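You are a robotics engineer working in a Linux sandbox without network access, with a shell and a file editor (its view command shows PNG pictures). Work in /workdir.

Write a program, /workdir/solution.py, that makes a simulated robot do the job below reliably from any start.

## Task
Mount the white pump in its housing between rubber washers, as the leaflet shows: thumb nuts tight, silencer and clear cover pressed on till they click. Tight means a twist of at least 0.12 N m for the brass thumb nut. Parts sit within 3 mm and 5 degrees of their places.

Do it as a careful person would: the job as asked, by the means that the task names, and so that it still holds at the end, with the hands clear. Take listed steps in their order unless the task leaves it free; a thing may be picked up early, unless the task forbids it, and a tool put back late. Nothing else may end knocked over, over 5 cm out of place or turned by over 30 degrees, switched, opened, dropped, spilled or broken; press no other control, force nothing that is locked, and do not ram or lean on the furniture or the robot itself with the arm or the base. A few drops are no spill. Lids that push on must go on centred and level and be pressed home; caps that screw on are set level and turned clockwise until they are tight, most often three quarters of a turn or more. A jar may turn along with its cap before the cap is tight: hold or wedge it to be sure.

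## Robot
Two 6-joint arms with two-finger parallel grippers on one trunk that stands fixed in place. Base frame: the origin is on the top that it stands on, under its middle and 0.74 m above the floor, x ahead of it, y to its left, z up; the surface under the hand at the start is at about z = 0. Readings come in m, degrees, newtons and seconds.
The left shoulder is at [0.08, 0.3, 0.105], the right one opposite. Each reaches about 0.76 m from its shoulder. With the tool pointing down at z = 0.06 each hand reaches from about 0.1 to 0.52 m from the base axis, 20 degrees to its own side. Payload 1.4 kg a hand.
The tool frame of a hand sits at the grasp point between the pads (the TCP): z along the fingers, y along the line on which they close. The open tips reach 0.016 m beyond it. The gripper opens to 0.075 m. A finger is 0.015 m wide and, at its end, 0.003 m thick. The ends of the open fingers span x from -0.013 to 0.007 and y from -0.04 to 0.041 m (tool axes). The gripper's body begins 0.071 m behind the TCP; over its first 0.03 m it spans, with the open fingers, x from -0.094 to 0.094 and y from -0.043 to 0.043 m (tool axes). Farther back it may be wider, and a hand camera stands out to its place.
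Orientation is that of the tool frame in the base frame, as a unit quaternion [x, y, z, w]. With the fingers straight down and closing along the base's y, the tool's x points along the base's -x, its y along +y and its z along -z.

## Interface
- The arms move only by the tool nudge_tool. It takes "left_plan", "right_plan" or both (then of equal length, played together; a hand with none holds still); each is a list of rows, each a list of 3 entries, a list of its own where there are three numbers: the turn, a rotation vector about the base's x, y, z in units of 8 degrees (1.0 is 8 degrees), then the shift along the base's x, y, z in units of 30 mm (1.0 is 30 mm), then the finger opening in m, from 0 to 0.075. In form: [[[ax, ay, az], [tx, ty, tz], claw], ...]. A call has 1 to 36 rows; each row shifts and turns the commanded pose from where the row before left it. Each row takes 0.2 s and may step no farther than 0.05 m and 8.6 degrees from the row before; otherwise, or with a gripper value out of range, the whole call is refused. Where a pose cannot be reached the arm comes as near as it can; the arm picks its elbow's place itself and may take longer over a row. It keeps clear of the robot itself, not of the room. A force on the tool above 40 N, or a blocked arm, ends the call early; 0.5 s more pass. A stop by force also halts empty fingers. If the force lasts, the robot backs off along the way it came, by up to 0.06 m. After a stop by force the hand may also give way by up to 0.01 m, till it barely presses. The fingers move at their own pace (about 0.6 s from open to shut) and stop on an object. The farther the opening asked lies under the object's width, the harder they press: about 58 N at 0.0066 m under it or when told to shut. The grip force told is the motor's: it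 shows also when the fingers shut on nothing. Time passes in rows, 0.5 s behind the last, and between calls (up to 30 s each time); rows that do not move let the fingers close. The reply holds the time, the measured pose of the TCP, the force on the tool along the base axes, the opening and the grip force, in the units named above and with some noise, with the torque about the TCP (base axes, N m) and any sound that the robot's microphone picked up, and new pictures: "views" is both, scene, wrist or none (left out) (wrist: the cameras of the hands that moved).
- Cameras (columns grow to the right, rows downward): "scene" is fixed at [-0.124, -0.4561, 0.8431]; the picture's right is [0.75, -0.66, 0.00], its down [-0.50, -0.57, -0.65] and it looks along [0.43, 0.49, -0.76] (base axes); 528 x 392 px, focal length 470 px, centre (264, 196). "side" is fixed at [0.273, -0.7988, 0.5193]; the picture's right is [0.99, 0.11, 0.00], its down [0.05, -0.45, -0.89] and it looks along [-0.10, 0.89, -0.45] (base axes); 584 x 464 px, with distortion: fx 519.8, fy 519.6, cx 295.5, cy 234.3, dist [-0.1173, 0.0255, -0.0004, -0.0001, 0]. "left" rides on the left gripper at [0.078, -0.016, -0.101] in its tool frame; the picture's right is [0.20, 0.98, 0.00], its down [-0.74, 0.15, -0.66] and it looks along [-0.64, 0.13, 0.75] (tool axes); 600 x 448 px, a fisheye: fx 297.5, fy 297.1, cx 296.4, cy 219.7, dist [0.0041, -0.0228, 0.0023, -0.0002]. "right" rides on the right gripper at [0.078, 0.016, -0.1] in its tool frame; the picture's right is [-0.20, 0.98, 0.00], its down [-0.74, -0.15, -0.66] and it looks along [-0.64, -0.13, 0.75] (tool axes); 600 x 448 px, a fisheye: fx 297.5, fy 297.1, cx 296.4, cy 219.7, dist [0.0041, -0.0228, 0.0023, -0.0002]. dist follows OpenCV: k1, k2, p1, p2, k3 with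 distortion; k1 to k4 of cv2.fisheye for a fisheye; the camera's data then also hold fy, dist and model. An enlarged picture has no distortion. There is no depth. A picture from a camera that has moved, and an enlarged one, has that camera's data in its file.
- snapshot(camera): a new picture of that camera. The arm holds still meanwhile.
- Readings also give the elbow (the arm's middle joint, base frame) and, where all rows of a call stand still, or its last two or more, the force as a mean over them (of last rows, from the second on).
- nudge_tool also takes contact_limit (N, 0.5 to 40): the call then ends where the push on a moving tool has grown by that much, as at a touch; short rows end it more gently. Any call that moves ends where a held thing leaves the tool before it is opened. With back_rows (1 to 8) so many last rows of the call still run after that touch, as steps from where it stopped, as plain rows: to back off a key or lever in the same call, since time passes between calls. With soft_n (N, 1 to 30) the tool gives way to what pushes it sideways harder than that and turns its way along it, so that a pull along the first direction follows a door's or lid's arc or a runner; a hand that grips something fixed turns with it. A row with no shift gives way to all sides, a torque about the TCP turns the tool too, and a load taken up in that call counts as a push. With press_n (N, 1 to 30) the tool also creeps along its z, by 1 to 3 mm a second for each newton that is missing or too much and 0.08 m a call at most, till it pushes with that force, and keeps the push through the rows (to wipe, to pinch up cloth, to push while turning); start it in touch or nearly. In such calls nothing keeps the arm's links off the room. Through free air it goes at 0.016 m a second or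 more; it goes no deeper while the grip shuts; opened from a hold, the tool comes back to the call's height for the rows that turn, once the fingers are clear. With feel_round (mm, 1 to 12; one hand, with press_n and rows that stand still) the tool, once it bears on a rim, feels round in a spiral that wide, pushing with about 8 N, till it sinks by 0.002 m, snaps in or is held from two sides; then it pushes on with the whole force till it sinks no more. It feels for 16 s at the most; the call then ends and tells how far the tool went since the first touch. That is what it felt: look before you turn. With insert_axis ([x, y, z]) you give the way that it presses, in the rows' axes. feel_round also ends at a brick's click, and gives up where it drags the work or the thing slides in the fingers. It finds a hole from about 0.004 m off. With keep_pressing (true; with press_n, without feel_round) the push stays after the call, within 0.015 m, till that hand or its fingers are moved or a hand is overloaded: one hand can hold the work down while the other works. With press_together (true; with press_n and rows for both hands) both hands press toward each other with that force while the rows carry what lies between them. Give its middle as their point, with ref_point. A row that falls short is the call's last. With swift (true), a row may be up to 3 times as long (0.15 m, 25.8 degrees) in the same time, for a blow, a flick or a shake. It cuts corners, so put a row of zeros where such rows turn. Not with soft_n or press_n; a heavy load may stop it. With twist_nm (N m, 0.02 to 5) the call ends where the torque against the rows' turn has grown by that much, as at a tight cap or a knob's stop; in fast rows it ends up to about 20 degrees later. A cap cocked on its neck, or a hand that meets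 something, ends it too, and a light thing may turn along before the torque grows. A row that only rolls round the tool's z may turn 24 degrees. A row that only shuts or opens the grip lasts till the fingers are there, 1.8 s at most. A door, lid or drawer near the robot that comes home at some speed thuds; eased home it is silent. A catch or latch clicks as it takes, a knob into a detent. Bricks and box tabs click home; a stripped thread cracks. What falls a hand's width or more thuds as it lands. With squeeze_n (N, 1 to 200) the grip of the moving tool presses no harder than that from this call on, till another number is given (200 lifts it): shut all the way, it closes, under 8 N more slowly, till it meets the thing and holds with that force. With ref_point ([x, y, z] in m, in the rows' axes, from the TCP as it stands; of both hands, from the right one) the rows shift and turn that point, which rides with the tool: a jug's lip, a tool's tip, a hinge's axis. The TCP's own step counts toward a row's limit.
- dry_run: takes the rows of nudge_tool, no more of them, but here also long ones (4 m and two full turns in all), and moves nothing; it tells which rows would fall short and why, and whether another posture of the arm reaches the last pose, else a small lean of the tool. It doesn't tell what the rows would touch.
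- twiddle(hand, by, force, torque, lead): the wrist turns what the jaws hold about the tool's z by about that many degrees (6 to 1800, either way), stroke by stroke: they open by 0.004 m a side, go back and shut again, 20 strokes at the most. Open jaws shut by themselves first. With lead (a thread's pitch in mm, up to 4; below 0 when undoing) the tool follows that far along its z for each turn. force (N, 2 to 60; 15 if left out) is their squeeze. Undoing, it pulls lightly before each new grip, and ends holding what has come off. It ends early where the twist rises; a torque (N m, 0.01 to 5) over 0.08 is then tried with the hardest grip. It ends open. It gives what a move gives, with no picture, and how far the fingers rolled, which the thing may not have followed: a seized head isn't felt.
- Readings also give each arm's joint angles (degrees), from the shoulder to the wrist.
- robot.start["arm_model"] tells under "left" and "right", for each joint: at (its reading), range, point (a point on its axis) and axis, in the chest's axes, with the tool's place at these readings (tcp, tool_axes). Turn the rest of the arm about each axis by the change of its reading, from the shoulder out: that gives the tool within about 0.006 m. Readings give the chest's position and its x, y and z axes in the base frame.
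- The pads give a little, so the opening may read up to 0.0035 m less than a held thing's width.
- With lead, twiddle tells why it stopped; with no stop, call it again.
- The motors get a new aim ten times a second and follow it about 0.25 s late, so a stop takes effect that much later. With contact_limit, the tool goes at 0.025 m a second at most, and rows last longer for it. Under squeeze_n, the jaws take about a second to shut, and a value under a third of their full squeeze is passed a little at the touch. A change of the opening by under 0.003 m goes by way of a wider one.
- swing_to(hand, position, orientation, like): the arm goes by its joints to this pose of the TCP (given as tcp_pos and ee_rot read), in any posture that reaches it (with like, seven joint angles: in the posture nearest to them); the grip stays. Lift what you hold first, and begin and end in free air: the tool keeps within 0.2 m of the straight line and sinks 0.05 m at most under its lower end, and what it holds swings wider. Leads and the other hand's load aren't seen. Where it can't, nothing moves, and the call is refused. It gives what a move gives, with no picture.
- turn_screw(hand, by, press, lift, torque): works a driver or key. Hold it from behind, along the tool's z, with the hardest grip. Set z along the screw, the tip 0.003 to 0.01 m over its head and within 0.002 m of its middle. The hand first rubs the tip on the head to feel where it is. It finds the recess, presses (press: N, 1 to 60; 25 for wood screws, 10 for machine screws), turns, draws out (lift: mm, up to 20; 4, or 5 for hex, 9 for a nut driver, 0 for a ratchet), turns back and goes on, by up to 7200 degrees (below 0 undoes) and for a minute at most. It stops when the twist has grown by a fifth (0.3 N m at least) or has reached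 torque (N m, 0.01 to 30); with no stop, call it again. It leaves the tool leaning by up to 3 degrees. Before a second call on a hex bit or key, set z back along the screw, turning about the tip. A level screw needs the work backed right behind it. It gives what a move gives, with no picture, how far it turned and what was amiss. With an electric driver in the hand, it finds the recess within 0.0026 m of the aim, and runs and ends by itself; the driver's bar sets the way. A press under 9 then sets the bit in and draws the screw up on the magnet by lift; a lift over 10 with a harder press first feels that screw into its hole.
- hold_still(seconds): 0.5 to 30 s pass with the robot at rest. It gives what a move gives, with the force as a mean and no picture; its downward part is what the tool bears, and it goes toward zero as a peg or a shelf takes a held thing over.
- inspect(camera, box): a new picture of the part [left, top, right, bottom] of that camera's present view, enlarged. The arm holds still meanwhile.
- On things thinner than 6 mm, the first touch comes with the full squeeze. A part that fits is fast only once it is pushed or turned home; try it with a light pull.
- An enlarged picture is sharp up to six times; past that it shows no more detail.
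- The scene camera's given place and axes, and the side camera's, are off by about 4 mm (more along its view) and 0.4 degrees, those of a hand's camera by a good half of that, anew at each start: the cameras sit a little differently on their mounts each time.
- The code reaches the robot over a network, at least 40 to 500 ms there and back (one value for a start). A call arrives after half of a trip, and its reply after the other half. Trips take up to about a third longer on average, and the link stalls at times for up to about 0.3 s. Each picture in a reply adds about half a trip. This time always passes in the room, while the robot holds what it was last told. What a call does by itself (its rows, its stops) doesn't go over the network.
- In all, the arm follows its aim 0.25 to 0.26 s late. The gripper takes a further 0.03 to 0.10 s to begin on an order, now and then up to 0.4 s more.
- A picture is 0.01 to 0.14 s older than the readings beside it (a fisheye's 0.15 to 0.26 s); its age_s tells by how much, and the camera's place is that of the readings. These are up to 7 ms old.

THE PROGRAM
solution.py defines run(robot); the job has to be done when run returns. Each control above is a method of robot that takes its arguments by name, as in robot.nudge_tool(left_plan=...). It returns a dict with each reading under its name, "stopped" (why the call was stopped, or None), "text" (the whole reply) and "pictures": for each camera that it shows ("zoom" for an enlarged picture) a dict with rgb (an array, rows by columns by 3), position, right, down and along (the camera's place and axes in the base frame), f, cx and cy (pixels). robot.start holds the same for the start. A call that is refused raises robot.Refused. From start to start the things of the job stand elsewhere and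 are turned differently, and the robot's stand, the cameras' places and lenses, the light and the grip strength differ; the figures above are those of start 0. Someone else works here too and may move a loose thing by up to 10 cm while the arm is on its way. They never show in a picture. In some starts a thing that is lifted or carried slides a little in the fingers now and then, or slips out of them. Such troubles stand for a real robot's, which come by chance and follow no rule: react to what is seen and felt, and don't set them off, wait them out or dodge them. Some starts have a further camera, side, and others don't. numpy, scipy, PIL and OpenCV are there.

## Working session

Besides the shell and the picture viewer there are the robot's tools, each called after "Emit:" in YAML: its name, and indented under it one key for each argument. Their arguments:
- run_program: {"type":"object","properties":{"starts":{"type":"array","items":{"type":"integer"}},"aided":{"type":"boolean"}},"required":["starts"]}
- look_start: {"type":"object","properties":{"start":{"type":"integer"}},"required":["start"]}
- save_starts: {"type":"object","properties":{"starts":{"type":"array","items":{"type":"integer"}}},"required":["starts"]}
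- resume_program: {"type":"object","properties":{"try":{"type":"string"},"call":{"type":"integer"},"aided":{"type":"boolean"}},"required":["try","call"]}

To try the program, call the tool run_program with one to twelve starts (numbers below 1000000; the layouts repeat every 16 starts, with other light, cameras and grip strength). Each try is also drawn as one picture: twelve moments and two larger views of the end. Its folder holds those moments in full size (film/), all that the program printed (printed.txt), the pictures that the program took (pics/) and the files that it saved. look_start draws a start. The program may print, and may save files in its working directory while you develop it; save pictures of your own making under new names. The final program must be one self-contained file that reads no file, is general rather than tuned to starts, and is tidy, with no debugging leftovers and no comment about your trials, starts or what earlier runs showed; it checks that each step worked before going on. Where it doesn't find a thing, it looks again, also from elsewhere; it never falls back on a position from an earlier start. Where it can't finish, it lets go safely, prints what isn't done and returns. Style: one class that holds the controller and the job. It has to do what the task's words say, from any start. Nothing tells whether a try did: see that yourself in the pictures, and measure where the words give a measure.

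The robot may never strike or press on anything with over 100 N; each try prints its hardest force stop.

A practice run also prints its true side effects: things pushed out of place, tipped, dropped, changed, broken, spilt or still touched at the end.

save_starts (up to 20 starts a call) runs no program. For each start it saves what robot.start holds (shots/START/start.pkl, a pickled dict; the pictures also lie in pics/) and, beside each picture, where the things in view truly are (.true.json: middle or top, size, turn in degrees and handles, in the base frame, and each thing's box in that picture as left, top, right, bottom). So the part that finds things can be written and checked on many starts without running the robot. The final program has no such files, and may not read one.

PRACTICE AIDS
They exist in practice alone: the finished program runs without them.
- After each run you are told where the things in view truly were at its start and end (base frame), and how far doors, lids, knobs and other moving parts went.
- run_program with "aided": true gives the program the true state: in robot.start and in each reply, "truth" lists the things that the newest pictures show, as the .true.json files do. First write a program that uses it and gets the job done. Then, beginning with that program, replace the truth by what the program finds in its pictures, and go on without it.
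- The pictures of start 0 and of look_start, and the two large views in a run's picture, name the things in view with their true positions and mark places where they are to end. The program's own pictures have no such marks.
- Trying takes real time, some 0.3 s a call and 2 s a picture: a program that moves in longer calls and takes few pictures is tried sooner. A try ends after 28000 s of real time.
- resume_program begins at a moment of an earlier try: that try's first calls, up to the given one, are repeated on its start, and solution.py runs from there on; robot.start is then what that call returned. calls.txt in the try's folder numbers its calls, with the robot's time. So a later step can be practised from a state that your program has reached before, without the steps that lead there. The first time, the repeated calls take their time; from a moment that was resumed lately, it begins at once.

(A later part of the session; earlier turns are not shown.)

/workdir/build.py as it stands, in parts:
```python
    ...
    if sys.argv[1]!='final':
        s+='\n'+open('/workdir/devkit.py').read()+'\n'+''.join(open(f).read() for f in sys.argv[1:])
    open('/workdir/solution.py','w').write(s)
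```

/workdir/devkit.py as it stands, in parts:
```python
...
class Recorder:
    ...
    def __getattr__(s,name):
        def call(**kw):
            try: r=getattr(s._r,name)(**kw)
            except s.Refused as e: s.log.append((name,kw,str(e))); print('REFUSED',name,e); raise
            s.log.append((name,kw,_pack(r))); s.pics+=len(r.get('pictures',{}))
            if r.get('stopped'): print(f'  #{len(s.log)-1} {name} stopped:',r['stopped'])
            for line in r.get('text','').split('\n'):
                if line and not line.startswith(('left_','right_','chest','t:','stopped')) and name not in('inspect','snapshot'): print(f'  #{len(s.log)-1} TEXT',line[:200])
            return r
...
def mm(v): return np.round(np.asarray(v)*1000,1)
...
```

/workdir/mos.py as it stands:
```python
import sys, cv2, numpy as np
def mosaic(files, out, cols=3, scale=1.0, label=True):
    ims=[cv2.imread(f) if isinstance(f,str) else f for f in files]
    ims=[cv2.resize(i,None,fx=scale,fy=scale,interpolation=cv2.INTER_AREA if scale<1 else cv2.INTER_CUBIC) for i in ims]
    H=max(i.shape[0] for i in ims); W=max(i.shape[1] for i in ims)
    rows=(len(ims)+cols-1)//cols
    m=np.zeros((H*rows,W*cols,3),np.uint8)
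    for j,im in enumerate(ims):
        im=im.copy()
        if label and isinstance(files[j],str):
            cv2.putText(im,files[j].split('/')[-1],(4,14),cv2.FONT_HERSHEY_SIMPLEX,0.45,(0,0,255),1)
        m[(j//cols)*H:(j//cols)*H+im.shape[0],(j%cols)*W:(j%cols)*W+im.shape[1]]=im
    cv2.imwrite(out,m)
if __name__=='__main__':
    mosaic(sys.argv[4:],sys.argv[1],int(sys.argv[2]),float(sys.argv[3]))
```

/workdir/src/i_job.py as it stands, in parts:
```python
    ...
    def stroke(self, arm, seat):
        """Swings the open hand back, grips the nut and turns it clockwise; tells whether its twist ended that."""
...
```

```bash
cd /workdir && cat runs/016_start0/printed.txt | cut -c1-200 | grep -v 'stroke [1235679] '
```

```text
== nut right yaw 48.36364057289149 tilt 0.0
  #1 TEXT right joints allow a turn about the tool's z of: [130.0, -130.0]
#291 nut 0.62/1.00 x3 at [ 176.4 -176.4    0.7] moved [ 4.4 -2.4  0.7]mm [-0.6 -0.2  0. ]deg
  #3 TEXT right joints allow a turn about the tool's z of: [130.0, -120.0]
#292 settle x1 [ 0.3  0.7 -0.5]mm [-0.2 -0.  -0.1]deg
#293 nut 0.54/1.00 x3 at [ 176.2 -176.3    1.4] moved [-0.2  0.2  0.6]mm [-0.3  0.1 -0. ]deg
  #5 TEXT right joints allow a turn about the tool's z of: [130.0, -120.0]
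#294 settle x1 [0.7 0.3 0.2]mm [-0.  -0.1 -0. ]deg
  #6 TEXT right joints allow a turn about the tool's z of: [130.0, -120.0]
  #7 TEXT right joints allow a turn about the tool's z of: [130.0, -120.0]
#297 nut 0.54/0.70 at [ 177.  -177.    27.1] moved [ 0.7  0.5 -0.9]mm [ 0.7 -0.5  0. ]deg
pick True 0.0161 22.5 [-0.1 -0.3 19.7]mm [ 0.4 -0.4 48.6]deg
  #9 TEXT right joints allow a turn about the tool's z of: [60.0, -10.0]
#299 housing right 0.82/0.78 [ 1.  -0.8  0.2]mm [-0.   0.1 -0.1]deg 
#299 nut 0.67/0.65 at [369.8 -23.7 106.2] moved [-0.  0. -0.]mm [-0. -0. -0.]deg
  #11 TEXT right joints allow a turn about the tool's z of: [60.0, -20.0]
  #12 TEXT right joints allow a turn about the tool's z of: [60.0, -20.0]
  #13 TEXT right joints allow a turn about the tool's z of: [60.0, -20.0]
#302 settle x3 [ 0.2 -0.4 -1.3]mm [-0.1  0.   0.1]deg
#303 housing right 0.83/0.74 [ 0.4 -0.3  0.1]mm [-0.   0.1 -0.1]deg 
#303 nut 0.66/0.65 at [369.2 -24.7  91.4] moved [-0.  -0.1 -0. ]mm [-0. -0.  0.]deg
line up True [ 0.9 -0.3 12.2]mm [-0.1  0.2 -0. ]deg
  #15 TEXT right joints allow a turn about the tool's z of: [60.0, -180.0]
#304 down [ 0.8 -0.6  3.7]mm [-0.2  0.1  0. ]deg F [3.8, 1.0, 2.5] w 0.0161 22.9
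  #16 TEXT right joints allow a turn about the tool's z of: [60.0, -180.0]
  #17 TEXT right joints allow a turn about the tool's z of: [230.0, 0.0]
  #18 TEXT right joints allow a turn about the tool's z of: [230.0, 0.0]
#307 settle x1 [-0.9 -0.5 -0.2]mm [-0.1  0.4  0.4]deg
  #19 TEXT right joints allow a turn about the tool's z of: [0.0, -90.0]
#308 t568.6 stroke 0 tip [0.5 0.1 5.3] lean [-0.9 -0.3] J [ 35.5  29.   73.5  78.3  86.7 108.5] yaw -72.4 F [0.2, -0.6, 0.1] T [-0.06, 0.01, 0.06] w 0.0281 0.0
#309 housing right 0.71/0.78 [ 0.2 -0.7  0.6]mm [-0.2 -0.3 -0. ]deg 
#309 nut 0.74/1.00 at [368.4 -24.8  83.5] moved [ 0.  -0.5  0.5]mm [-0.2 -0.1  0. ]deg
   nut seen 0.74 [ 0.  -0.5  4.3]mm [-0.2 -0.1  0. ]deg [([0.299, -0.057, 0.085], -160.0, 0), ([0.363, -0.02, 0.09], 11.0, 0), ([0.32, -0.02, 0.056], -90.0, 0)]
  #21 TEXT right joints allow a turn about the tool's z of: [230.0, 0.0]
  #22 TEXT right joints allow a turn about the tool's z of: [0.0, -100.0]
  #23 TEXT right joints allow a turn about the tool's z of: [100.0, 0.0]
  #24 TEXT right joints allow a turn about the tool's z of: [230.0, 0.0]
#313 settle x1 [-0.  -0.7 -0.4]mm [-0.2 -0.1 -0. ]deg
  #25 TEXT right joints allow a turn about the tool's z of: [0.0, -90.0]
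  #26 TEXT right joints allow a turn about the tool's z of: [90.0, 0.0]
  #27 TEXT right joints allow a turn about the tool's z of: [0.0, -90.0]
  #28 TEXT right joints allow a turn about the tool's z of: [230.0, 0.0]
  #29 TEXT right joints allow a turn about the tool's z of: [0.0, -90.0]
#318 t601.9 stroke 4 tip [ 0.7 -0.4  5.1] lean [-0.5 -0.4] J [ 35.5  28.9  73.9  78.   86.7 108.4] yaw -72.2 F [0.7, 0.0, -0.5] T [-0.04, -0.03, 0.01] w 0.0279 0.0
#319 housing right 0.70/0.78 [ 0.5 -0.1  0.1]mm [-0. -0. -0.]deg 
#319 nut 0.68/1.00 at [368.4 -24.9  81.7] moved [ 0.1 -0.6 -1.8]mm [-0.5  0.2 -0. ]deg
   nut seen 0.68 [ 0.1 -0.6  2.5]mm [-0.5  0.2 -0. ]deg [([0.298, -0.057, 0.085], -161.0, 0), ([0.363, -0.02, 0.088], -146.0, 0), ([0.32, -0.02, 0.056], -90.0, 0)]
  #31 TEXT right joints allow a turn about the tool's z of: [230.0, 0.0]
  #32 TEXT right joints allow a turn about the tool's z of: [230.0, 0.0]
#321 settle x1 [-0.8  0.3  0.7]mm [-0.2 -0.1  0.2]deg
  #33 TEXT right joints allow a turn about the tool's z of: [0.0, -90.0]
  #34 TEXT right joints allow a turn about the tool's z of: [100.0, 0.0]
  #35 TEXT right joints allow a turn about the tool's z of: [0.0, -90.0]
  #36 TEXT right joints allow a turn about the tool's z of: [230.0, 0.0]
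  #37 TEXT right joints allow a turn about the tool's z of: [0.0, -100.0]
  #38 TEXT right joints allow a turn about the tool's z of: [230.0, 0.0]
  #39 TEXT right joints allow a turn about the tool's z of: [0.0, -90.0]
#328 t634.5 stroke 8 tip [ 0.2 -0.7  4.7] lean [-0.8 -0.5] J [ 35.5  29.   73.8  78.2  86.6 108.3] yaw -72.2 F [2.8, 1.5, 0.6] T [-0.09, 0.04, 0.02] w 0.0278 0.0
#329 housing right 0.73/0.78 [-0.2  0.  -0.2]mm [-0.   0.  -0.1]deg 
#329 nut 0.65/1.00 at [368.5 -24.3  80.3] moved [ 0.1 -0.  -1.4]mm [-0.7  0.   0. ]deg
   nut seen 0.65 [ 0.1 -0.   1.1]mm [-0.7  0.   0. ]deg [([0.299, -0.057, 0.085], -160.0, 0), ([0.363, -0.02, 0.086], 48.0, 0), ([0.32, -0.02, 0.056], -90.0, 0)]
  #41 TEXT right joints allow a turn about the tool's z of: [230.0, 0.0]
  #42 TEXT right joints allow a turn about the tool's z of: [230.0, 0.0]
  #43 TEXT right joints allow a turn about the tool's z of: [230.0, 0.0]
#332 settle x2 [ 0.6 -0.4 -0.4]mm [-0.1 -0.1 -0.2]deg
  #44 nudge_tool stopped: stopped in row 11 (right hand): the torque grew by the amount asked; the commanded pose is now the measured one
  #44 TEXT right joints allow a turn about the tool's z of: [30.0, -60.0]
  #45 TEXT right joints allow a turn about the tool's z of: [30.0, -60.0]
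#335 housing right 0.71/0.80 [-0.4  0.8  0. ]mm [ 0.2  0.1 -0. ]deg 
#335 nut 0.62/1.00 at [368.8 -24.5  78.7] moved [ 0.5 -0.1 -1.6]mm [ 0.6 -0.2 -0. ]deg
   nut seen 0.62 [ 0.5 -0.1 -0.5]mm [ 0.6 -0.2 -0. ]deg [([0.299, -0.058, 0.085], -159.0, 0), ([0.363, -0.019, 0.085], -155.0, 0), ([0.32, -0.02, 0.056], -89.0, 0)]
  #47 TEXT right joints allow a turn about the tool's z of: [230.0, 0.0]
  #48 TEXT right joints allow a turn about the tool's z of: [230.0, 0.0]
#337 settle x1 [-0.3 -0.7 -0.7]mm [-0.1  0.2  0.1]deg
  #49 nudge_tool stopped: stopped in row 4 (right hand): the torque grew by the amount asked; the commanded pose is now the measured one
  #49 TEXT right joints allow a turn about the tool's z of: [200.0, -40.0]
  #50 TEXT right joints allow a turn about the tool's z of: [200.0, -40.0]
#339 t655.5 stroke 10 tip [0.2 0.8 5. ] lean [-0.1 -0. ] J [ 47.3  34.2  65.6  80.4  86.8 -77.3] yaw 125.3 F [-0.3, 0.2, 0.4] T [0.04, -0.04, 0.05] w 0.0283 0.1
#340 housing right 0.76/0.71 [-0.3  1.1 -0. ]mm [-0.1  0.1 -0.1]deg 
#340 nut 0.68/1.00 at [368.1 -23.5  79.4] moved [-0.1  0.9  0.7]mm [0.2 0.2 0. ]deg
   nut seen 0.68 [-0.1  0.9  0.2]mm [0.2 0.2 0. ]deg [([0.299, -0.058, 0.085], -160.0, 0), ([0.363, -0.02, 0.085], -160.0, 0), ([0.32, -0.02, 0.056], -89.0, 0)]
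== nut right yaw 31.817502653761245 tilt 0.0
  #52 TEXT right joints allow a turn about the tool's z of: [130.0, 0.0]
#342 nut 0.66/1.00 x3 at [ 192.4 -223.     1.3] moved [ 3.4 -3.   1.3]mm [-0.6  0.9  0. ]deg
  #54 TEXT right hand out of reach, approached as far as the arm can: row 1 (row 1: the arm would meet the robot's body; short by 0.012 m and 0.0 degrees)
  #54 TEXT right joints allow a turn about the tool's z of: [130.0, 0.0]
  #55 TEXT right hand out of reach, approached as far as the arm can: row 1 (row 1: the arm would meet the robot's body; short by 0.007 m and 0.0 degrees)
  #55 TEXT right joints allow a turn about the tool's z of: [130.0, 0.0]
  #56 TEXT right hand out of reach, approached as far as the arm can: row 1 (row 1: the arm would meet the robot's body; short by 0.014 m and 0.0 degrees)
  #56 TEXT right joints allow a turn about the tool's z of: [130.0, 0.0]
#345 settle x3 [-3.1  3.2 22. ]mm [ 0.1 -0.1 -0.2]deg
#346 nut 0.61/1.00 x3 at [ 192.3 -223.     1.4] moved [-0.   0.   0.1]mm [ 0.1  0.  -0. ]deg
  #58 TEXT right hand out of reach, approached as far as the arm can: row 1 (row 1: the arm would meet the robot's body; short by 0.009 m and 0.0 degrees)
  #58 TEXT right joints allow a turn about the tool's z of: [130.0, 0.0]
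  #59 TEXT right hand out of reach, approached as far as the arm can: row 1 (row 1: the arm would meet the robot's body; short by 0.013 m and 0.0 degrees)
  #59 TEXT right joints allow a turn about the tool's z of: [130.0, 0.0]
  #60 TEXT right hand out of reach, approached as far as the arm can: row 1 (row 1: the arm would meet the robot's body; short by 0.01 m and 0.0 degrees)
  #60 TEXT right joints allow a turn about the tool's z of: [130.0, 0.0]
#349 settle x3 [-3.2  3.2 34.8]mm [ 0.1 -0.1 -0.2]deg
  #61 TEXT right joints allow a turn about the tool's z of: [130.0, 0.0]
  #62 TEXT right joints allow a turn about the tool's z of: [130.0, -130.0]
#352 nut 0.05/0.99 at [ 190.5 -219.1   29.3] moved [0.1 0.2 0.1]mm [-0.2  0.2  0. ]deg
pick False 0.0011 0.1 [-1.  -0.  52.6]mm [ 0.4  1.1 31.5]deg
  #64 TEXT right joints allow a turn about the tool's z of: [120.0, -120.0]
#354 housing right 0.79/0.79 [ 0.6  0.2 -0.7]mm [-0.4 -0.1 -0.2]deg 
#354 nut 0.08/0.97 at [304.4  11.9 104.7] moved [-0.1 -0.1 -0. ]mm [-0. -0.  0.]deg
  #66 TEXT right joints allow a turn about the tool's z of: [120.0, -120.0]
  #67 TEXT right joints allow a turn about the tool's z of: [120.0, -120.0]
  #68 TEXT right joints allow a turn about the tool's z of: [120.0, -120.0]
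#357 settle x3 [-0.3 -0.1 -2. ]mm [-0.4  0.3  0.1]deg
#358 housing right 0.78/0.78 [-0.4  0.4 -0.3]mm [-0.1  0.1  0.1]deg 
#358 nut 0.10/0.97 at [302.4  12.4  90.2] moved [-0.1 -0.2 -0.1]mm [ 0. -0. -0.]deg
  #70 TEXT right joints allow a turn about the tool's z of: [120.0, -120.0]
#359 settle x1 [-0.6  0.3 -1.3]mm [ 0.  -0.   0.2]deg
#360 housing right 0.77/0.78 [-0.1 -0.1 -0.2]mm [ 0. -0.  0.]deg 
#360 nut 0.09/0.97 at [302.9  13.4  91.2] moved [-0.   0.1  0. ]mm [ 0.  0. -0.]deg
  #72 TEXT right joints allow a turn about the tool's z of: [120.0, -120.0]
  #73 TEXT right joints allow a turn about the tool's z of: [120.0, -120.0]
  #74 TEXT right joints allow a turn about the tool's z of: [120.0, -120.0]
#363 settle x3 [0.  0.2 0.8]mm [-0.   0.2  0.1]deg
#364 housing right 0.79/0.78 [ 0.1 -0.1  0.3]mm [ 0.  -0.  -0.1]deg 
#364 nut 0.05/0.97 at [303.1  12.7  93.4] moved [-0.1 -0.  -0. ]mm [ 0. -0.  0.]deg
line up True [-0.8 -0.7 14.2]mm [ 3.  -1.9 -0.3]deg
  #76 TEXT right joints allow a turn about the tool's z of: [120.0, -120.0]
#365 down [0.2 0.  3.5]mm [ 1.8 -1.2 -0.3]deg F [-1.7, -2.7, -1.9] w 0.0011 0.1
  #77 TEXT right joints allow a turn about the tool's z of: [120.0, -120.0]
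  #78 TEXT right joints allow a turn about the tool's z of: [230.0, 0.0]
  #79 TEXT right joints allow a turn about the tool's z of: [230.0, 0.0]
#368 settle x1 [-0.4 -0.5 -0.3]mm [0.1 0.  0.1]deg
  #80 TEXT right joints allow a turn about the tool's z of: [0.0, -230.0]
#369 t704.6 stroke 0 tip [0.2 1.7 5.2] lean [-0.7 -0.2] J [ 45.6  25.2  79.2  76.3  86.5 108. ] yaw -61.7 F [1.9, 2.1, 0.2] T [-0.04, -0.01, 0.0] w 0.0278 0.1
#370 housing right 0.74/0.77 [0.1 0.1 0.1]mm [-0.  -0.2  0.2]deg 
#370 nut 0.28/1.00 at [304.5  14.   79.8] moved [ 0.4  0.7 -3.2]mm [ 0.6  0.3 -0. ]deg
   nut seen 0.28 [0.4 0.7 0.6]mm [ 0.6  0.3 -0. ]deg [([0.298, -0.057, 0.085], -162.0, 0), ([0.363, -0.021, 0.085], -162.0, 0), ([0.32, -0.02, 0.056], -91.0, 0)]
  #82 TEXT right joints allow a turn about the tool's z of: [230.0, 0.0]
  #83 TEXT right joints allow a turn about the tool's z of: [0.0, -230.0]
  #84 TEXT right joints allow a turn about the tool's z of: [230.0, 0.0]
  #85 TEXT right joints allow a turn about the tool's z of: [0.0, -230.0]
  #86 TEXT right joints allow a turn about the tool's z of: [230.0, 0.0]
  #87 TEXT right joints allow a turn about the tool's z of: [0.0, -230.0]
  #88 TEXT right joints allow a turn about the tool's z of: [230.0, 0.0]
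  #89 TEXT right joints allow a turn about the tool's z of: [230.0, 0.0]
#378 settle x1 [ 0.  -1.   0.7]mm [ 0.  -0.1 -0.1]deg
  #90 TEXT right joints allow a turn about the tool's z of: [0.0, -230.0]
#379 t743.6 stroke 4 tip [-3.   2.2  4.1] lean [-1.2 -0.3] J [ 45.7  25.2  79.5  76.4  86.  108.1] yaw -61.5 F [-6.1, -7.1, -3.8] T [0.17, -0.07, 0.06] w 0.0276 0.0
#380 housing right 0.73/0.76 [-0.4  0.  -0.1]mm [0.1 0.  0. ]deg 
#380 nut 0.27/1.00 at [304.3  13.5  78.4] moved [ 0.3  0.1 -1.4]mm [-0.2  0.1 -0. ]deg
   nut seen 0.27 [ 0.3  0.1 -0.8]mm [-0.2  0.1 -0. ]deg [([0.298, -0.057, 0.085], -162.0, 0), ([0.363, -0.021, 0.085], -162.0, 0), ([0.32, -0.02, 0.056], -91.0, 0)]
  #92 TEXT right joints allow a turn about the tool's z of: [230.0, 0.0]
  #93 TEXT right joints allow a turn about the tool's z of: [0.0, -230.0]
  #94 TEXT right joints allow a turn about the tool's z of: [230.0, 0.0]
  #95 TEXT right joints allow a turn about the tool's z of: [0.0, -230.0]
  #96 TEXT right joints allow a turn about the tool's z of: [230.0, 0.0]
  #97 TEXT right joints allow a turn about the tool's z of: [230.0, 0.0]
  #98 TEXT right joints allow a turn about the tool's z of: [230.0, 0.0]
#387 settle x2 [ 0.3 -1.4  0.5]mm [-0.1 -0.2  0. ]deg
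  #99 TEXT right joints allow a turn about the tool's z of: [0.0, -230.0]
  #100 TEXT right joints allow a turn about the tool's z of: [230.0, 0.0]
  #101 TEXT right joints allow a turn about the tool's z of: [0.0, -230.0]
#390 t784.1 stroke 8 tip [0.2 0.4 5.2] lean [-0.6 -0.4] J [ 45.5  25.1  79.3  76.5  86.7 108.4] yaw -62.1 F [1.5, 1.7, 0.7] T [-0.02, 0.03, 0.03] w 0.0278 0.0
#391 housing right 0.74/0.78 [ 0.8 -0.8 -0.1]mm [-0.1 -0.1 -0.1]deg 
#391 nut 0.66/1.00 at [304.1  15.5  72.5] moved [-0.1  2.2 -5.9]mm [-2.1 -1.3  0. ]deg
   nut seen 0.66 [-0.1  2.2 -6.7]mm [-2.  -1.3  0. ]deg [([0.298, -0.057, 0.085], -162.0, 0), ([0.363, -0.021, 0.085], -162.0, 0), ([0.32, -0.02, 0.056], -91.0, 0)]
  #103 TEXT right joints allow a turn about the tool's z of: [230.0, 0.0]
  #104 TEXT right joints allow a turn about the tool's z of: [0.0, -230.0]
  #105 TEXT right joints allow a turn about the tool's z of: [230.0, 0.0]
  #106 TEXT right joints allow a turn about the tool's z of: [0.0, -230.0]
#395 t804.4 stroke 10 tip [0.6 0.5 5.5] lean [-0.6 -0.3] J [ 45.5  25.2  79.2  76.4  86.4 107.9] yaw -61.5 F [2.8, 1.9, 0.5] T [-0.02, -0.02, 0.02] w 0.0278 0.0
  #107 TEXT right joints allow a turn about the tool's z of: [230.0, 0.0]
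  #108 TEXT right joints allow a turn about the tool's z of: [230.0, 0.0]
#397 settle x1 [-0.1 -0.1  0.2]mm [-0.2 -0.2  0.1]deg
  #109 TEXT right joints allow a turn about the tool's z of: [0.0, -230.0]
#398 t814.7 stroke 11 tip [ 0.  -0.1  5.5] lean [-0.6 -0.7] J [ 45.6  25.3  79.   76.9  86.7 108.4] yaw -61.9 F [1.4, 1.7, 1.3] T [-0.02, -0.02, 0.03] w 0.0278 0.0
  #110 TEXT right joints allow a turn about the tool's z of: [230.0, 0.0]
  #111 TEXT right joints allow a turn about the tool's z of: [0.0, -230.0]
#400 t823.8 stroke 12 tip [0.2 0.5 5.4] lean [-0.3 -0.4] J [ 45.6  25.   79.4  76.3  86.6 108. ] yaw -61.5 F [0.7, 1.9, 0.1] T [-0.03, 0.02, 0.01] w 0.0278 0.0
#401 housing right 0.73/0.78 [ 0.2 -0.3  0.2]mm [-0.   0.  -0.1]deg 
#401 nut 0.64/1.00 at [304.2  15.1  71.7] moved [ 0.1  1.7 -0.9]mm [-1.4 -1.3  0. ]deg
   nut seen 0.64 [ 0.1  1.7 -7.5]mm [-1.4 -1.3  0. ]deg [([0.298, -0.057, 0.085], -162.0, 0), ([0.363, -0.021, 0.085], -162.0, 0), ([0.32, -0.02, 0.056], -91.0, 0)]
  #113 TEXT right joints allow a turn about the tool's z of: [230.0, 0.0]
  #114 TEXT right joints allow a turn about the tool's z of: [230.0, 0.0]
#403 settle x1 [-0.2 -0.8 -0.3]mm [-0.2  0.2  0.3]deg
  #115 TEXT right joints allow a turn about the tool's z of: [0.0, -230.0]
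#404 t835.1 stroke 13 tip [0.8 0.6 5.6] lean [-0.7 -0.5] J [ 45.6  25.5  78.7  76.9  86.5 108.3] yaw -61.9 F [1.0, 2.0, 0.3] T [-0.08, 0.0, 0.0] w 0.0278 0.1
  #116 TEXT right joints allow a turn about the tool's z of: [230.0, 0.0]
  #117 TEXT right joints allow a turn about the tool's z of: [0.0, -230.0]
#406 t844.4 stroke 14 tip [-0.7  0.   5.1] lean [-0.4 -0.3] J [ 45.7  24.7  79.9  76.   86.6 108.5] yaw -62.0 F [-0.5, -0.8, -0.9] T [-0.01, -0.01, 0.01] w 0.0278 0.1
  #118 TEXT right joints allow a turn about the tool's z of: [230.0, 0.0]
  #119 TEXT right joints allow a turn about the tool's z of: [230.0, 0.0]
#408 settle x1 [ 0.2 -0.4 -0.5]mm [-0.3 -0.1 -0.1]deg
  #120 TEXT right joints allow a turn about the tool's z of: [0.0, -230.0]
#409 t855.7 stroke 15 tip [-0.2 -1.2  4.5] lean [-1.  -0.7] J [ 45.5  25.3  79.3  76.8  86.4 108.3] yaw -62.0 F [-5.0, -4.6, -2.8] T [0.03, -0.06, -0.03] w 0.0276 0.1
#409 STATE nuts
== silencer right yaw 35.047409798889 tilt -24.0
  #121 TEXT right joints allow a turn about the tool's z of: [130.0, -120.0]
#411 silencer 0.77/1.00 x3 at [ 150.7 -235.5    2.3] moved [0.1 1.  2.1]mm [-0.   0.3 -0. ]deg
  #123 TEXT right joints allow a turn about the tool's z of: [120.0, -120.0]
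#412 settle x1 [-0.1  0.8 -1. ]mm [ 0.   0.6 -0.1]deg
#413 silencer 0.76/1.00 x3 at [ 150.7 -235.     2.2] moved [ 0.   0.5 -0.1]mm [-0.1 -0.1  0. ]deg
  #125 TEXT right joints allow a turn about the tool's z of: [120.0, 0.0]
  #126 TEXT right joints allow a turn about the tool's z of: [120.0, 0.0]
#415 settle x2 [-0.1  0.5 -1. ]mm [-0. -0.  0.]deg
  #127 TEXT right joints allow a turn about the tool's z of: [120.0, 0.0]
  #128 TEXT right joints allow a turn about the tool's z of: [120.0, -130.0]
#418 silencer 0.77/0.64 at [ 151.1 -235.4   30.6] moved [ 0.6  0.4 -0.4]mm [0.  0.1 0.1]deg
pick True 0.015 27.0 [-5.2  0.  19.8]mm [ -7.4 -23.1  34.5]deg
#418 STATE held
  #130 TEXT right joints allow a turn about the tool's z of: [40.0, -30.0]
#420 housing right 0.81/0.81 [0.8 0.6 0.4]mm [ 0.1 -0.3 -0.1]deg 
#420 silencer 0.66/0.59 at [327.  -23.1 109.2] moved [ 0.  -0.1 -0. ]mm [-0. -0. -0.]deg
  #132 TEXT right joints allow a turn about the tool's z of: [40.0, -200.0]
#421 settle x1 [-0.7  0.  -0.4]mm [-0.3 -0.1 -0. ]deg
#422 housing right 0.81/0.80 [-0.3 -0.1 -0.1]mm [-0.1  0.   0. ]deg 
#422 silencer 0.79/0.59 at [324.6 -23.8  95. ] moved [ 0.  0. -0.]mm [-0. -0. -0.]deg
line up True [-0.6  0.4 11.2]mm [-0.3 -0.1  0. ]deg
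#422 STATE above
  #134 TEXT right joints allow a turn about the tool's z of: [40.0, -200.0]
#423 step 0 [-0.5 -0.2  9. ]mm [0.1 0.2 0. ]deg F [-1.8, 0.0, 0.3] w 0.015 27.1
     mean [-1.49, 0.0, 1.03]
  #135 TEXT right joints allow a turn about the tool's z of: [40.0, -200.0]
#424 step 1 [-0.5 -0.8  5.9]mm [-0.1  0.6  0.1]deg F [-8.4, -2.8, -1.9] w 0.015 27.2
     mean [0.67, 0.88, 1.4]
  #136 TEXT right joints allow a turn about the tool's z of: [40.0, -200.0]
#425 step 2 [-0.4 -0.5  5.6]mm [-0.   0.5  0.1]deg F [0.2, 0.5, 0.4] w 0.015 27.5
     mean [0.52, 0.76, 1.58]
  #137 TEXT right joints allow a turn about the tool's z of: [40.0, -200.0]
#426 step 3 [-0.2 -0.6  2.9]mm [-0.1  0.5 -0. ]deg F [0.0, 0.3, 1.7] w 0.015 27.3
     mean [0.73, 0.27, 1.9]
  #138 TEXT right joints allow a turn about the tool's z of: [40.0, -200.0]
  #138 TEXT heard: snap
#427 step 4 [-0.7 -1.   0.8]mm [-0.1  0.6  0.1]deg F [1.4, 1.1, 1.2] w 0.015 27.5
     mean [3.98, 1.57, 2.27]
  #139 TEXT right joints allow a turn about the tool's z of: [40.0, -200.0]
#428 step 5 [-0.5 -0.9  0.6]mm [-0.1  0.4  0.1]deg F [2.3, 0.8, 3.6] w 0.015 27.3
     mean [5.09, 1.9, 4.85]
  #140 TEXT right joints allow a turn about the tool's z of: [40.0, -200.0]
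#429 step 6 [-0.7 -0.5  0.5]mm [ 0.1  0.5 -0.1]deg F [3.7, 0.6, 4.5] w 0.015 27.2
     mean [4.28, 1.2, 5.34]
  #141 TEXT right joints allow a turn about the tool's z of: [40.0, -200.0]
#430 step 7 [-0.8 -0.3  0.4]mm [ 0.3  0.6 -0.1]deg F [5.2, 1.5, 5.5] w 0.015 26.8
     mean [4.54, 1.03, 5.62]
  #142 TEXT right joints allow a turn about the tool's z of: [40.0, -200.0]
#431 step 8 [-0.9  0.2  0.3]mm [ 0.6  0.6 -0.2]deg F [4.4, 1.0, 6.5] w 0.015 27.4
     mean [3.51, 0.8, 6.02]
  #143 TEXT right joints allow a turn about the tool's z of: [40.0, -200.0]
#432 step 9 [-1.   0.4  0.2]mm [ 0.7  0.4 -0.2]deg F [2.9, 1.5, 6.7] w 0.015 27.3
     mean [2.87, 0.44, 6.82]
  #144 TEXT right joints allow a turn about the tool's z of: [40.0, -200.0]
#433 step 10 [-1.2  0.6 -0. ]mm [ 1.   0.7 -0.4]deg F [4.3, 1.2, 6.5] w 0.015 27.1
     mean [4.38, 0.84, 7.65]
  #145 TEXT right joints allow a turn about the tool's z of: [40.0, -200.0]
#434 step 11 [-1.4  0.8 -0.1]mm [ 1.2  0.9 -0.5]deg F [5.6, 0.9, 8.1] w 0.015 27.2
     mean [5.87, 1.08, 8.83]
  #146 TEXT right joints allow a turn about the tool's z of: [40.0, -200.0]
#435 step 12 [-1.4  0.9 -0.3]mm [ 1.5  1.1 -0.6]deg F [7.3, 1.9, 9.3] w 0.015 26.5
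     mean [6.78, 0.92, 10.02]
  #147 TEXT right joints allow a turn about the tool's z of: [40.0, -200.0]
#436 step 13 [-1.7  0.6 -0.4]mm [ 1.7  1.4 -0.9]deg F [6.7, -0.2, 9.5] w 0.015 26.8
     mean [6.8, 0.33, 10.16]
  #148 TEXT right joints allow a turn about the tool's z of: [40.0, -200.0]
#437 step 14 [-1.7  0.7 -0.5]mm [ 2.1  1.5 -1.1]deg F [8.4, -0.3, 10.1] w 0.015 27.4
     mean [7.4, 0.08, 11.12]
  #149 TEXT right joints allow a turn about the tool's z of: [40.0, -200.0]
#438 step 15 [-1.8  0.7 -0.7]mm [ 2.3  1.7 -1.2]deg F [7.1, -0.4, 11.1] w 0.015 27.3
     mean [8.01, -0.32, 11.61]
#439 housing right 0.80/0.79 [ 0.8 -1.6  1.7]mm [ 0.2  0.3 -0.3]deg 
#439 silencer 0.77/0.60 at [324.9 -24.6  84.7] moved [ 0.1 -0.3 -0.3]mm [-1.2 -1.  -0. ]deg
#439 seen [-0.4 -0.5  0.9]mm [ 1.4  0.9 -1.6]deg F [7.1, -0.4, 11.1] w 0.015 27.3
  #151 TEXT right joints allow a turn about the tool's z of: [40.0, -200.0]
  #152 TEXT right hand out of reach, approached as far as the arm can: row 1 (row 1: the arm can't take that pose from this posture; short by 0.0 m and 3.0 degrees)
  #152 TEXT right joints allow a turn about the tool's z of: [40.0, -200.0]
  #153 TEXT right joints allow a turn about the tool's z of: [40.0, -200.0]
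#443 housing right 0.80/0.85 [ 0.7  0.7 -1.5]mm [-0.1 -0.3  0.1]deg 
#443 silencer 0.82/1.00 at [325.1 -25.   85. ] moved [-0.2 -0.8  1.2]mm [-0.  0. -0.]deg
seated 0.8171027573962701 [-0.1 -0.8  1.2]mm [-0.  0. -0.]deg
#443 STATE silencer
== cover right yaw 14.85379133888088 tilt 10.0
  #155 TEXT right joints allow a turn about the tool's z of: [120.0, -120.0]
#445 cover 0.82/1.00 x3 at [ 380.6 -223.    -0. ] moved [ 3.6 -7.  -0. ]mm [-0.4  0.1  0. ]deg
  #157 TEXT right joints allow a turn about the tool's z of: [120.0, -120.0]
  #158 TEXT right joints allow a turn about the tool's z of: [120.0, -120.0]
#447 settle x2 [-0.3 -1.6 -0.5]mm [-0.2 -0.4  0. ]deg
#448 cover 0.77/0.92 x3 at [ 380.3 -222.    -0.4] moved [-0.3  1.  -0.3]mm [-0.   0.1 -0. ]deg
  #160 TEXT right joints allow a turn about the tool's z of: [120.0, -120.0]
  #161 TEXT right joints allow a turn about the tool's z of: [120.0, -120.0]
#450 settle x2 [ 0.  -0.2 -1.6]mm [-0.2  0.4 -0. ]deg
  #162 TEXT right joints allow a turn about the tool's z of: [120.0, -120.0]
  #163 TEXT right joints allow a turn about the tool's z of: [120.0, -120.0]
#453 cover 0.80/0.68 at [ 379.2 -221.4   24.3] moved [ 0.3  0.1 -0.2]mm [ 0.1  0.2 -0.1]deg
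pick True 0.0267 40.1 [10.7 -0.4 74.2]mm [ 1.6  9.9 15. ]deg
#453 STATE held
  #165 TEXT right joints allow a turn about the tool's z of: [120.0, -120.0]
#455 housing right 0.65/0.85 [-0.7  0.1 -0.2]mm [-0.2  0.1  0.1]deg 
  #167 TEXT right joints allow a turn about the tool's z of: [120.0, -120.0]
  #168 TEXT right joints allow a turn about the tool's z of: [120.0, -120.0]
  #169 TEXT right joints allow a turn about the tool's z of: [120.0, -120.0]
#458 settle x3 [-0.   0.1 -1.8]mm [-0.2  0.1 -0.1]deg
#459 housing right 0.64/0.77 [ 0.6 -0.6 -0.7]mm [-0.1 -0.  -0.1]deg 
#459 cover 0.61/0.78 at [325.2 -25.   66. ] moved [-0.1  0.2  0. ]mm [ 0.2  0.  -0. ]deg
  #171 TEXT right joints allow a turn about the tool's z of: [120.0, -120.0]
  #172 TEXT right joints allow a turn about the tool's z of: [120.0, -120.0]
#461 settle x2 [-0.1 -0.3  0.6]mm [-0.  0.  0.]deg
#462 housing right 0.62/0.77 [0.5 0.2 0.1]mm [ 0.1 -0.   0. ]deg 
#462 cover 0.63/0.78 at [324.9 -24.3  65.2] moved [-0.   0.1  0. ]mm [0.1 0.  0. ]deg
  #174 TEXT right joints allow a turn about the tool's z of: [120.0, -120.0]
#463 settle x1 [0.3 0.  0.1]mm [ 0.3 -0.1  0.1]deg
#463 STATE above
  #175 TEXT right joints allow a turn about the tool's z of: [120.0, -120.0]
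#464 step 0 [-0.4 -0.   9.3]mm [-0.1 -0.1  0.2]deg F [-0.2, -1.1, -1.5] w 0.0267 39.6
     mean [0.13, -0.58, -1.5]
  #176 TEXT right joints allow a turn about the tool's z of: [120.0, -120.0]
#465 step 1 [-0.3  0.2  9.2]mm [-0.1 -0.1  0.2]deg F [0.2, -1.6, -0.5] w 0.0267 40.0
     mean [-0.56, -0.99, -0.86]
  #177 TEXT right joints allow a turn about the tool's z of: [120.0, -120.0]
#466 step 2 [-0.5  0.6  7.1]mm [-0.1 -0.1  0.2]deg F [0.5, 1.3, -0.2] w 0.0267 39.7
     mean [1.26, 0.65, 0.5]
  #178 TEXT right joints allow a turn about the tool's z of: [120.0, -120.0]
#467 step 3 [-0.4  0.6  4.2]mm [-0.1 -0.1  0.2]deg F [1.3, 1.2, 0.5] w 0.0267 40.3
     mean [2.93, 2.26, 1.6]
  #179 TEXT right joints allow a turn about the tool's z of: [120.0, -120.0]
#468 step 4 [0.5 0.6 3. ]mm [-0.2 -0.3  0.2]deg F [1.6, 0.4, 0.0] w 0.0267 40.0
     mean [0.76, 0.73, 0.2]
  #180 TEXT right joints allow a turn about the tool's z of: [120.0, -120.0]
#469 step 5 [0.7 0.8 0.8]mm [-0.2 -0.3  0.1]deg F [1.9, 0.9, 0.7] w 0.0267 40.7
     mean [2.56, 2.86, 1.8]
  #181 TEXT right joints allow a turn about the tool's z of: [120.0, -120.0]
#470 step 6 [0.6 0.8 0.6]mm [ 0.  -0.4  0.2]deg F [2.2, 2.5, 1.6] w 0.0267 39.9
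     mean [5.15, 4.68, 3.47]
  #182 TEXT right joints allow a turn about the tool's z of: [120.0, -120.0]
#471 step 7 [0.7 0.9 0.3]mm [ 0.  -0.4  0.1]deg F [2.4, 2.5, 3.8] w 0.0267 39.8
     mean [3.51, 3.19, 4.35]
  #183 TEXT right joints allow a turn about the tool's z of: [120.0, -120.0]
  #183 TEXT heard: snap
#472 step 8 [ 0.7  0.8 -0.2]mm [ 0.1 -0.5  0.1]deg F [3.1, 3.2, 5.4] w 0.0267 39.7
     mean [5.4, 4.69, 6.42]
  #184 TEXT right joints allow a turn about the tool's z of: [120.0, -120.0]
#473 step 9 [ 0.6  0.7 -0.1]mm [ 0.3 -0.7  0.1]deg F [3.1, 2.9, 5.3] w 0.0267 40.0
     mean [5.05, 4.69, 6.14]
  #185 TEXT right joints allow a turn about the tool's z of: [120.0, -120.0]
#474 step 10 [0.3 0.6 0.1]mm [ 0.5 -0.8  0.1]deg F [2.8, 1.7, 4.9] w 0.0267 39.8
     mean [3.96, 3.01, 5.48]
  #186 TEXT right joints allow a turn about the tool's z of: [120.0, -120.0]
#475 step 11 [ 0.3  0.6 -0. ]mm [ 0.5 -0.8  0.1]deg F [1.2, 1.9, 5.4] w 0.0267 39.8
     mean [1.41, 0.43, 5.58]
  #187 TEXT right joints allow a turn about the tool's z of: [120.0, -120.0]
#476 step 12 [ 0.4  0.7 -0.1]mm [ 0.7 -1.1  0.1]deg F [2.3, 2.4, 6.1] w 0.0267 39.9
     mean [3.63, 2.78, 7.61]
  #188 TEXT right joints allow a turn about the tool's z of: [120.0, -120.0]
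#477 step 13 [ 0.9  1.5 -0.4]mm [ 1.1 -1.3  0. ]deg F [2.2, 1.9, 7.2] w 0.0267 39.9
     mean [3.74, 3.28, 8.85]
  #189 TEXT right joints allow a turn about the tool's z of: [120.0, -120.0]
#478 step 14 [ 2.1  2.4 -1.2]mm [ 1.2 -1.5  0. ]deg F [3.9, 3.0, 8.6] w 0.0267 39.2
     mean [4.22, 3.26, 9.56]
  #190 TEXT right joints allow a turn about the tool's z of: [120.0, -120.0]
#479 step 15 [ 1.8  2.9 -1.4]mm [ 1.4 -1.4  0.2]deg F [3.9, 2.9, 9.9] w 0.0267 40.1
     mean [4.25, 3.07, 10.95]
#480 housing right 0.55/0.76 [ 0.5 -0.1  0.8]mm [-0.1  0.1 -0.1]deg 
#480 cover 0.58/0.78 at [327.7 -21.8  50.7] moved [ 0.5  0.3 -0.5]mm [-0.  -0.1 -0. ]deg
#480 seen [ 2.4  2.5 -0.8]mm [ 1.2 -1.4  0.1]deg F [3.9, 2.9, 9.9] w 0.0267 40.1
  #192 TEXT right joints allow a turn about the tool's z of: [120.0, -120.0]
  #193 TEXT right joints allow a turn about the tool's z of: [120.0, -120.0]
  #194 TEXT right joints allow a turn about the tool's z of: [120.0, -120.0]
#484 housing right 0.55/0.84 [-0.5 -0.9 -0.4]mm [ 0.4 -0.2  0. ]deg 
#484 cover 0.60/1.00 at [325.3 -23.8  51.4] moved [-0.   0.4 -0.1]mm [ 0.7  0.  -0. ]deg
seated 0.5989423466226376 [-0.   0.4 -0.1]mm [ 0.7  0.  -0. ]deg
#484 STATE cover
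calls 196 pics 36 real 889 cpu 14
```

```bash
cd /workdir
python - <<'EOF'
p='/workdir/devkit.py'; s=open(p).read()
s=s.replace("line.startswith(('left_','right_','chest','t:','stopped'))","line.startswith(('left_','right_','chest','t:','stopped')) and 'joints allow' not in line")
open(p,'w').write(s)
EOF
python mos.py tmp/m.png 4 0.6 $(for i in $(seq 0 15); do if [ $((i%2)) = 0 ]; then ls shots/$i/pics/*left.png; else ls shots/$i/pics/*right.png; fi; done); ls runs | tail -12
```

```text
006_start2
007_start2
008_start13
008_start3
009_start0
010_start0
011_start0
012_start0
013_start0
014_start0
015_start0
016_start0
```

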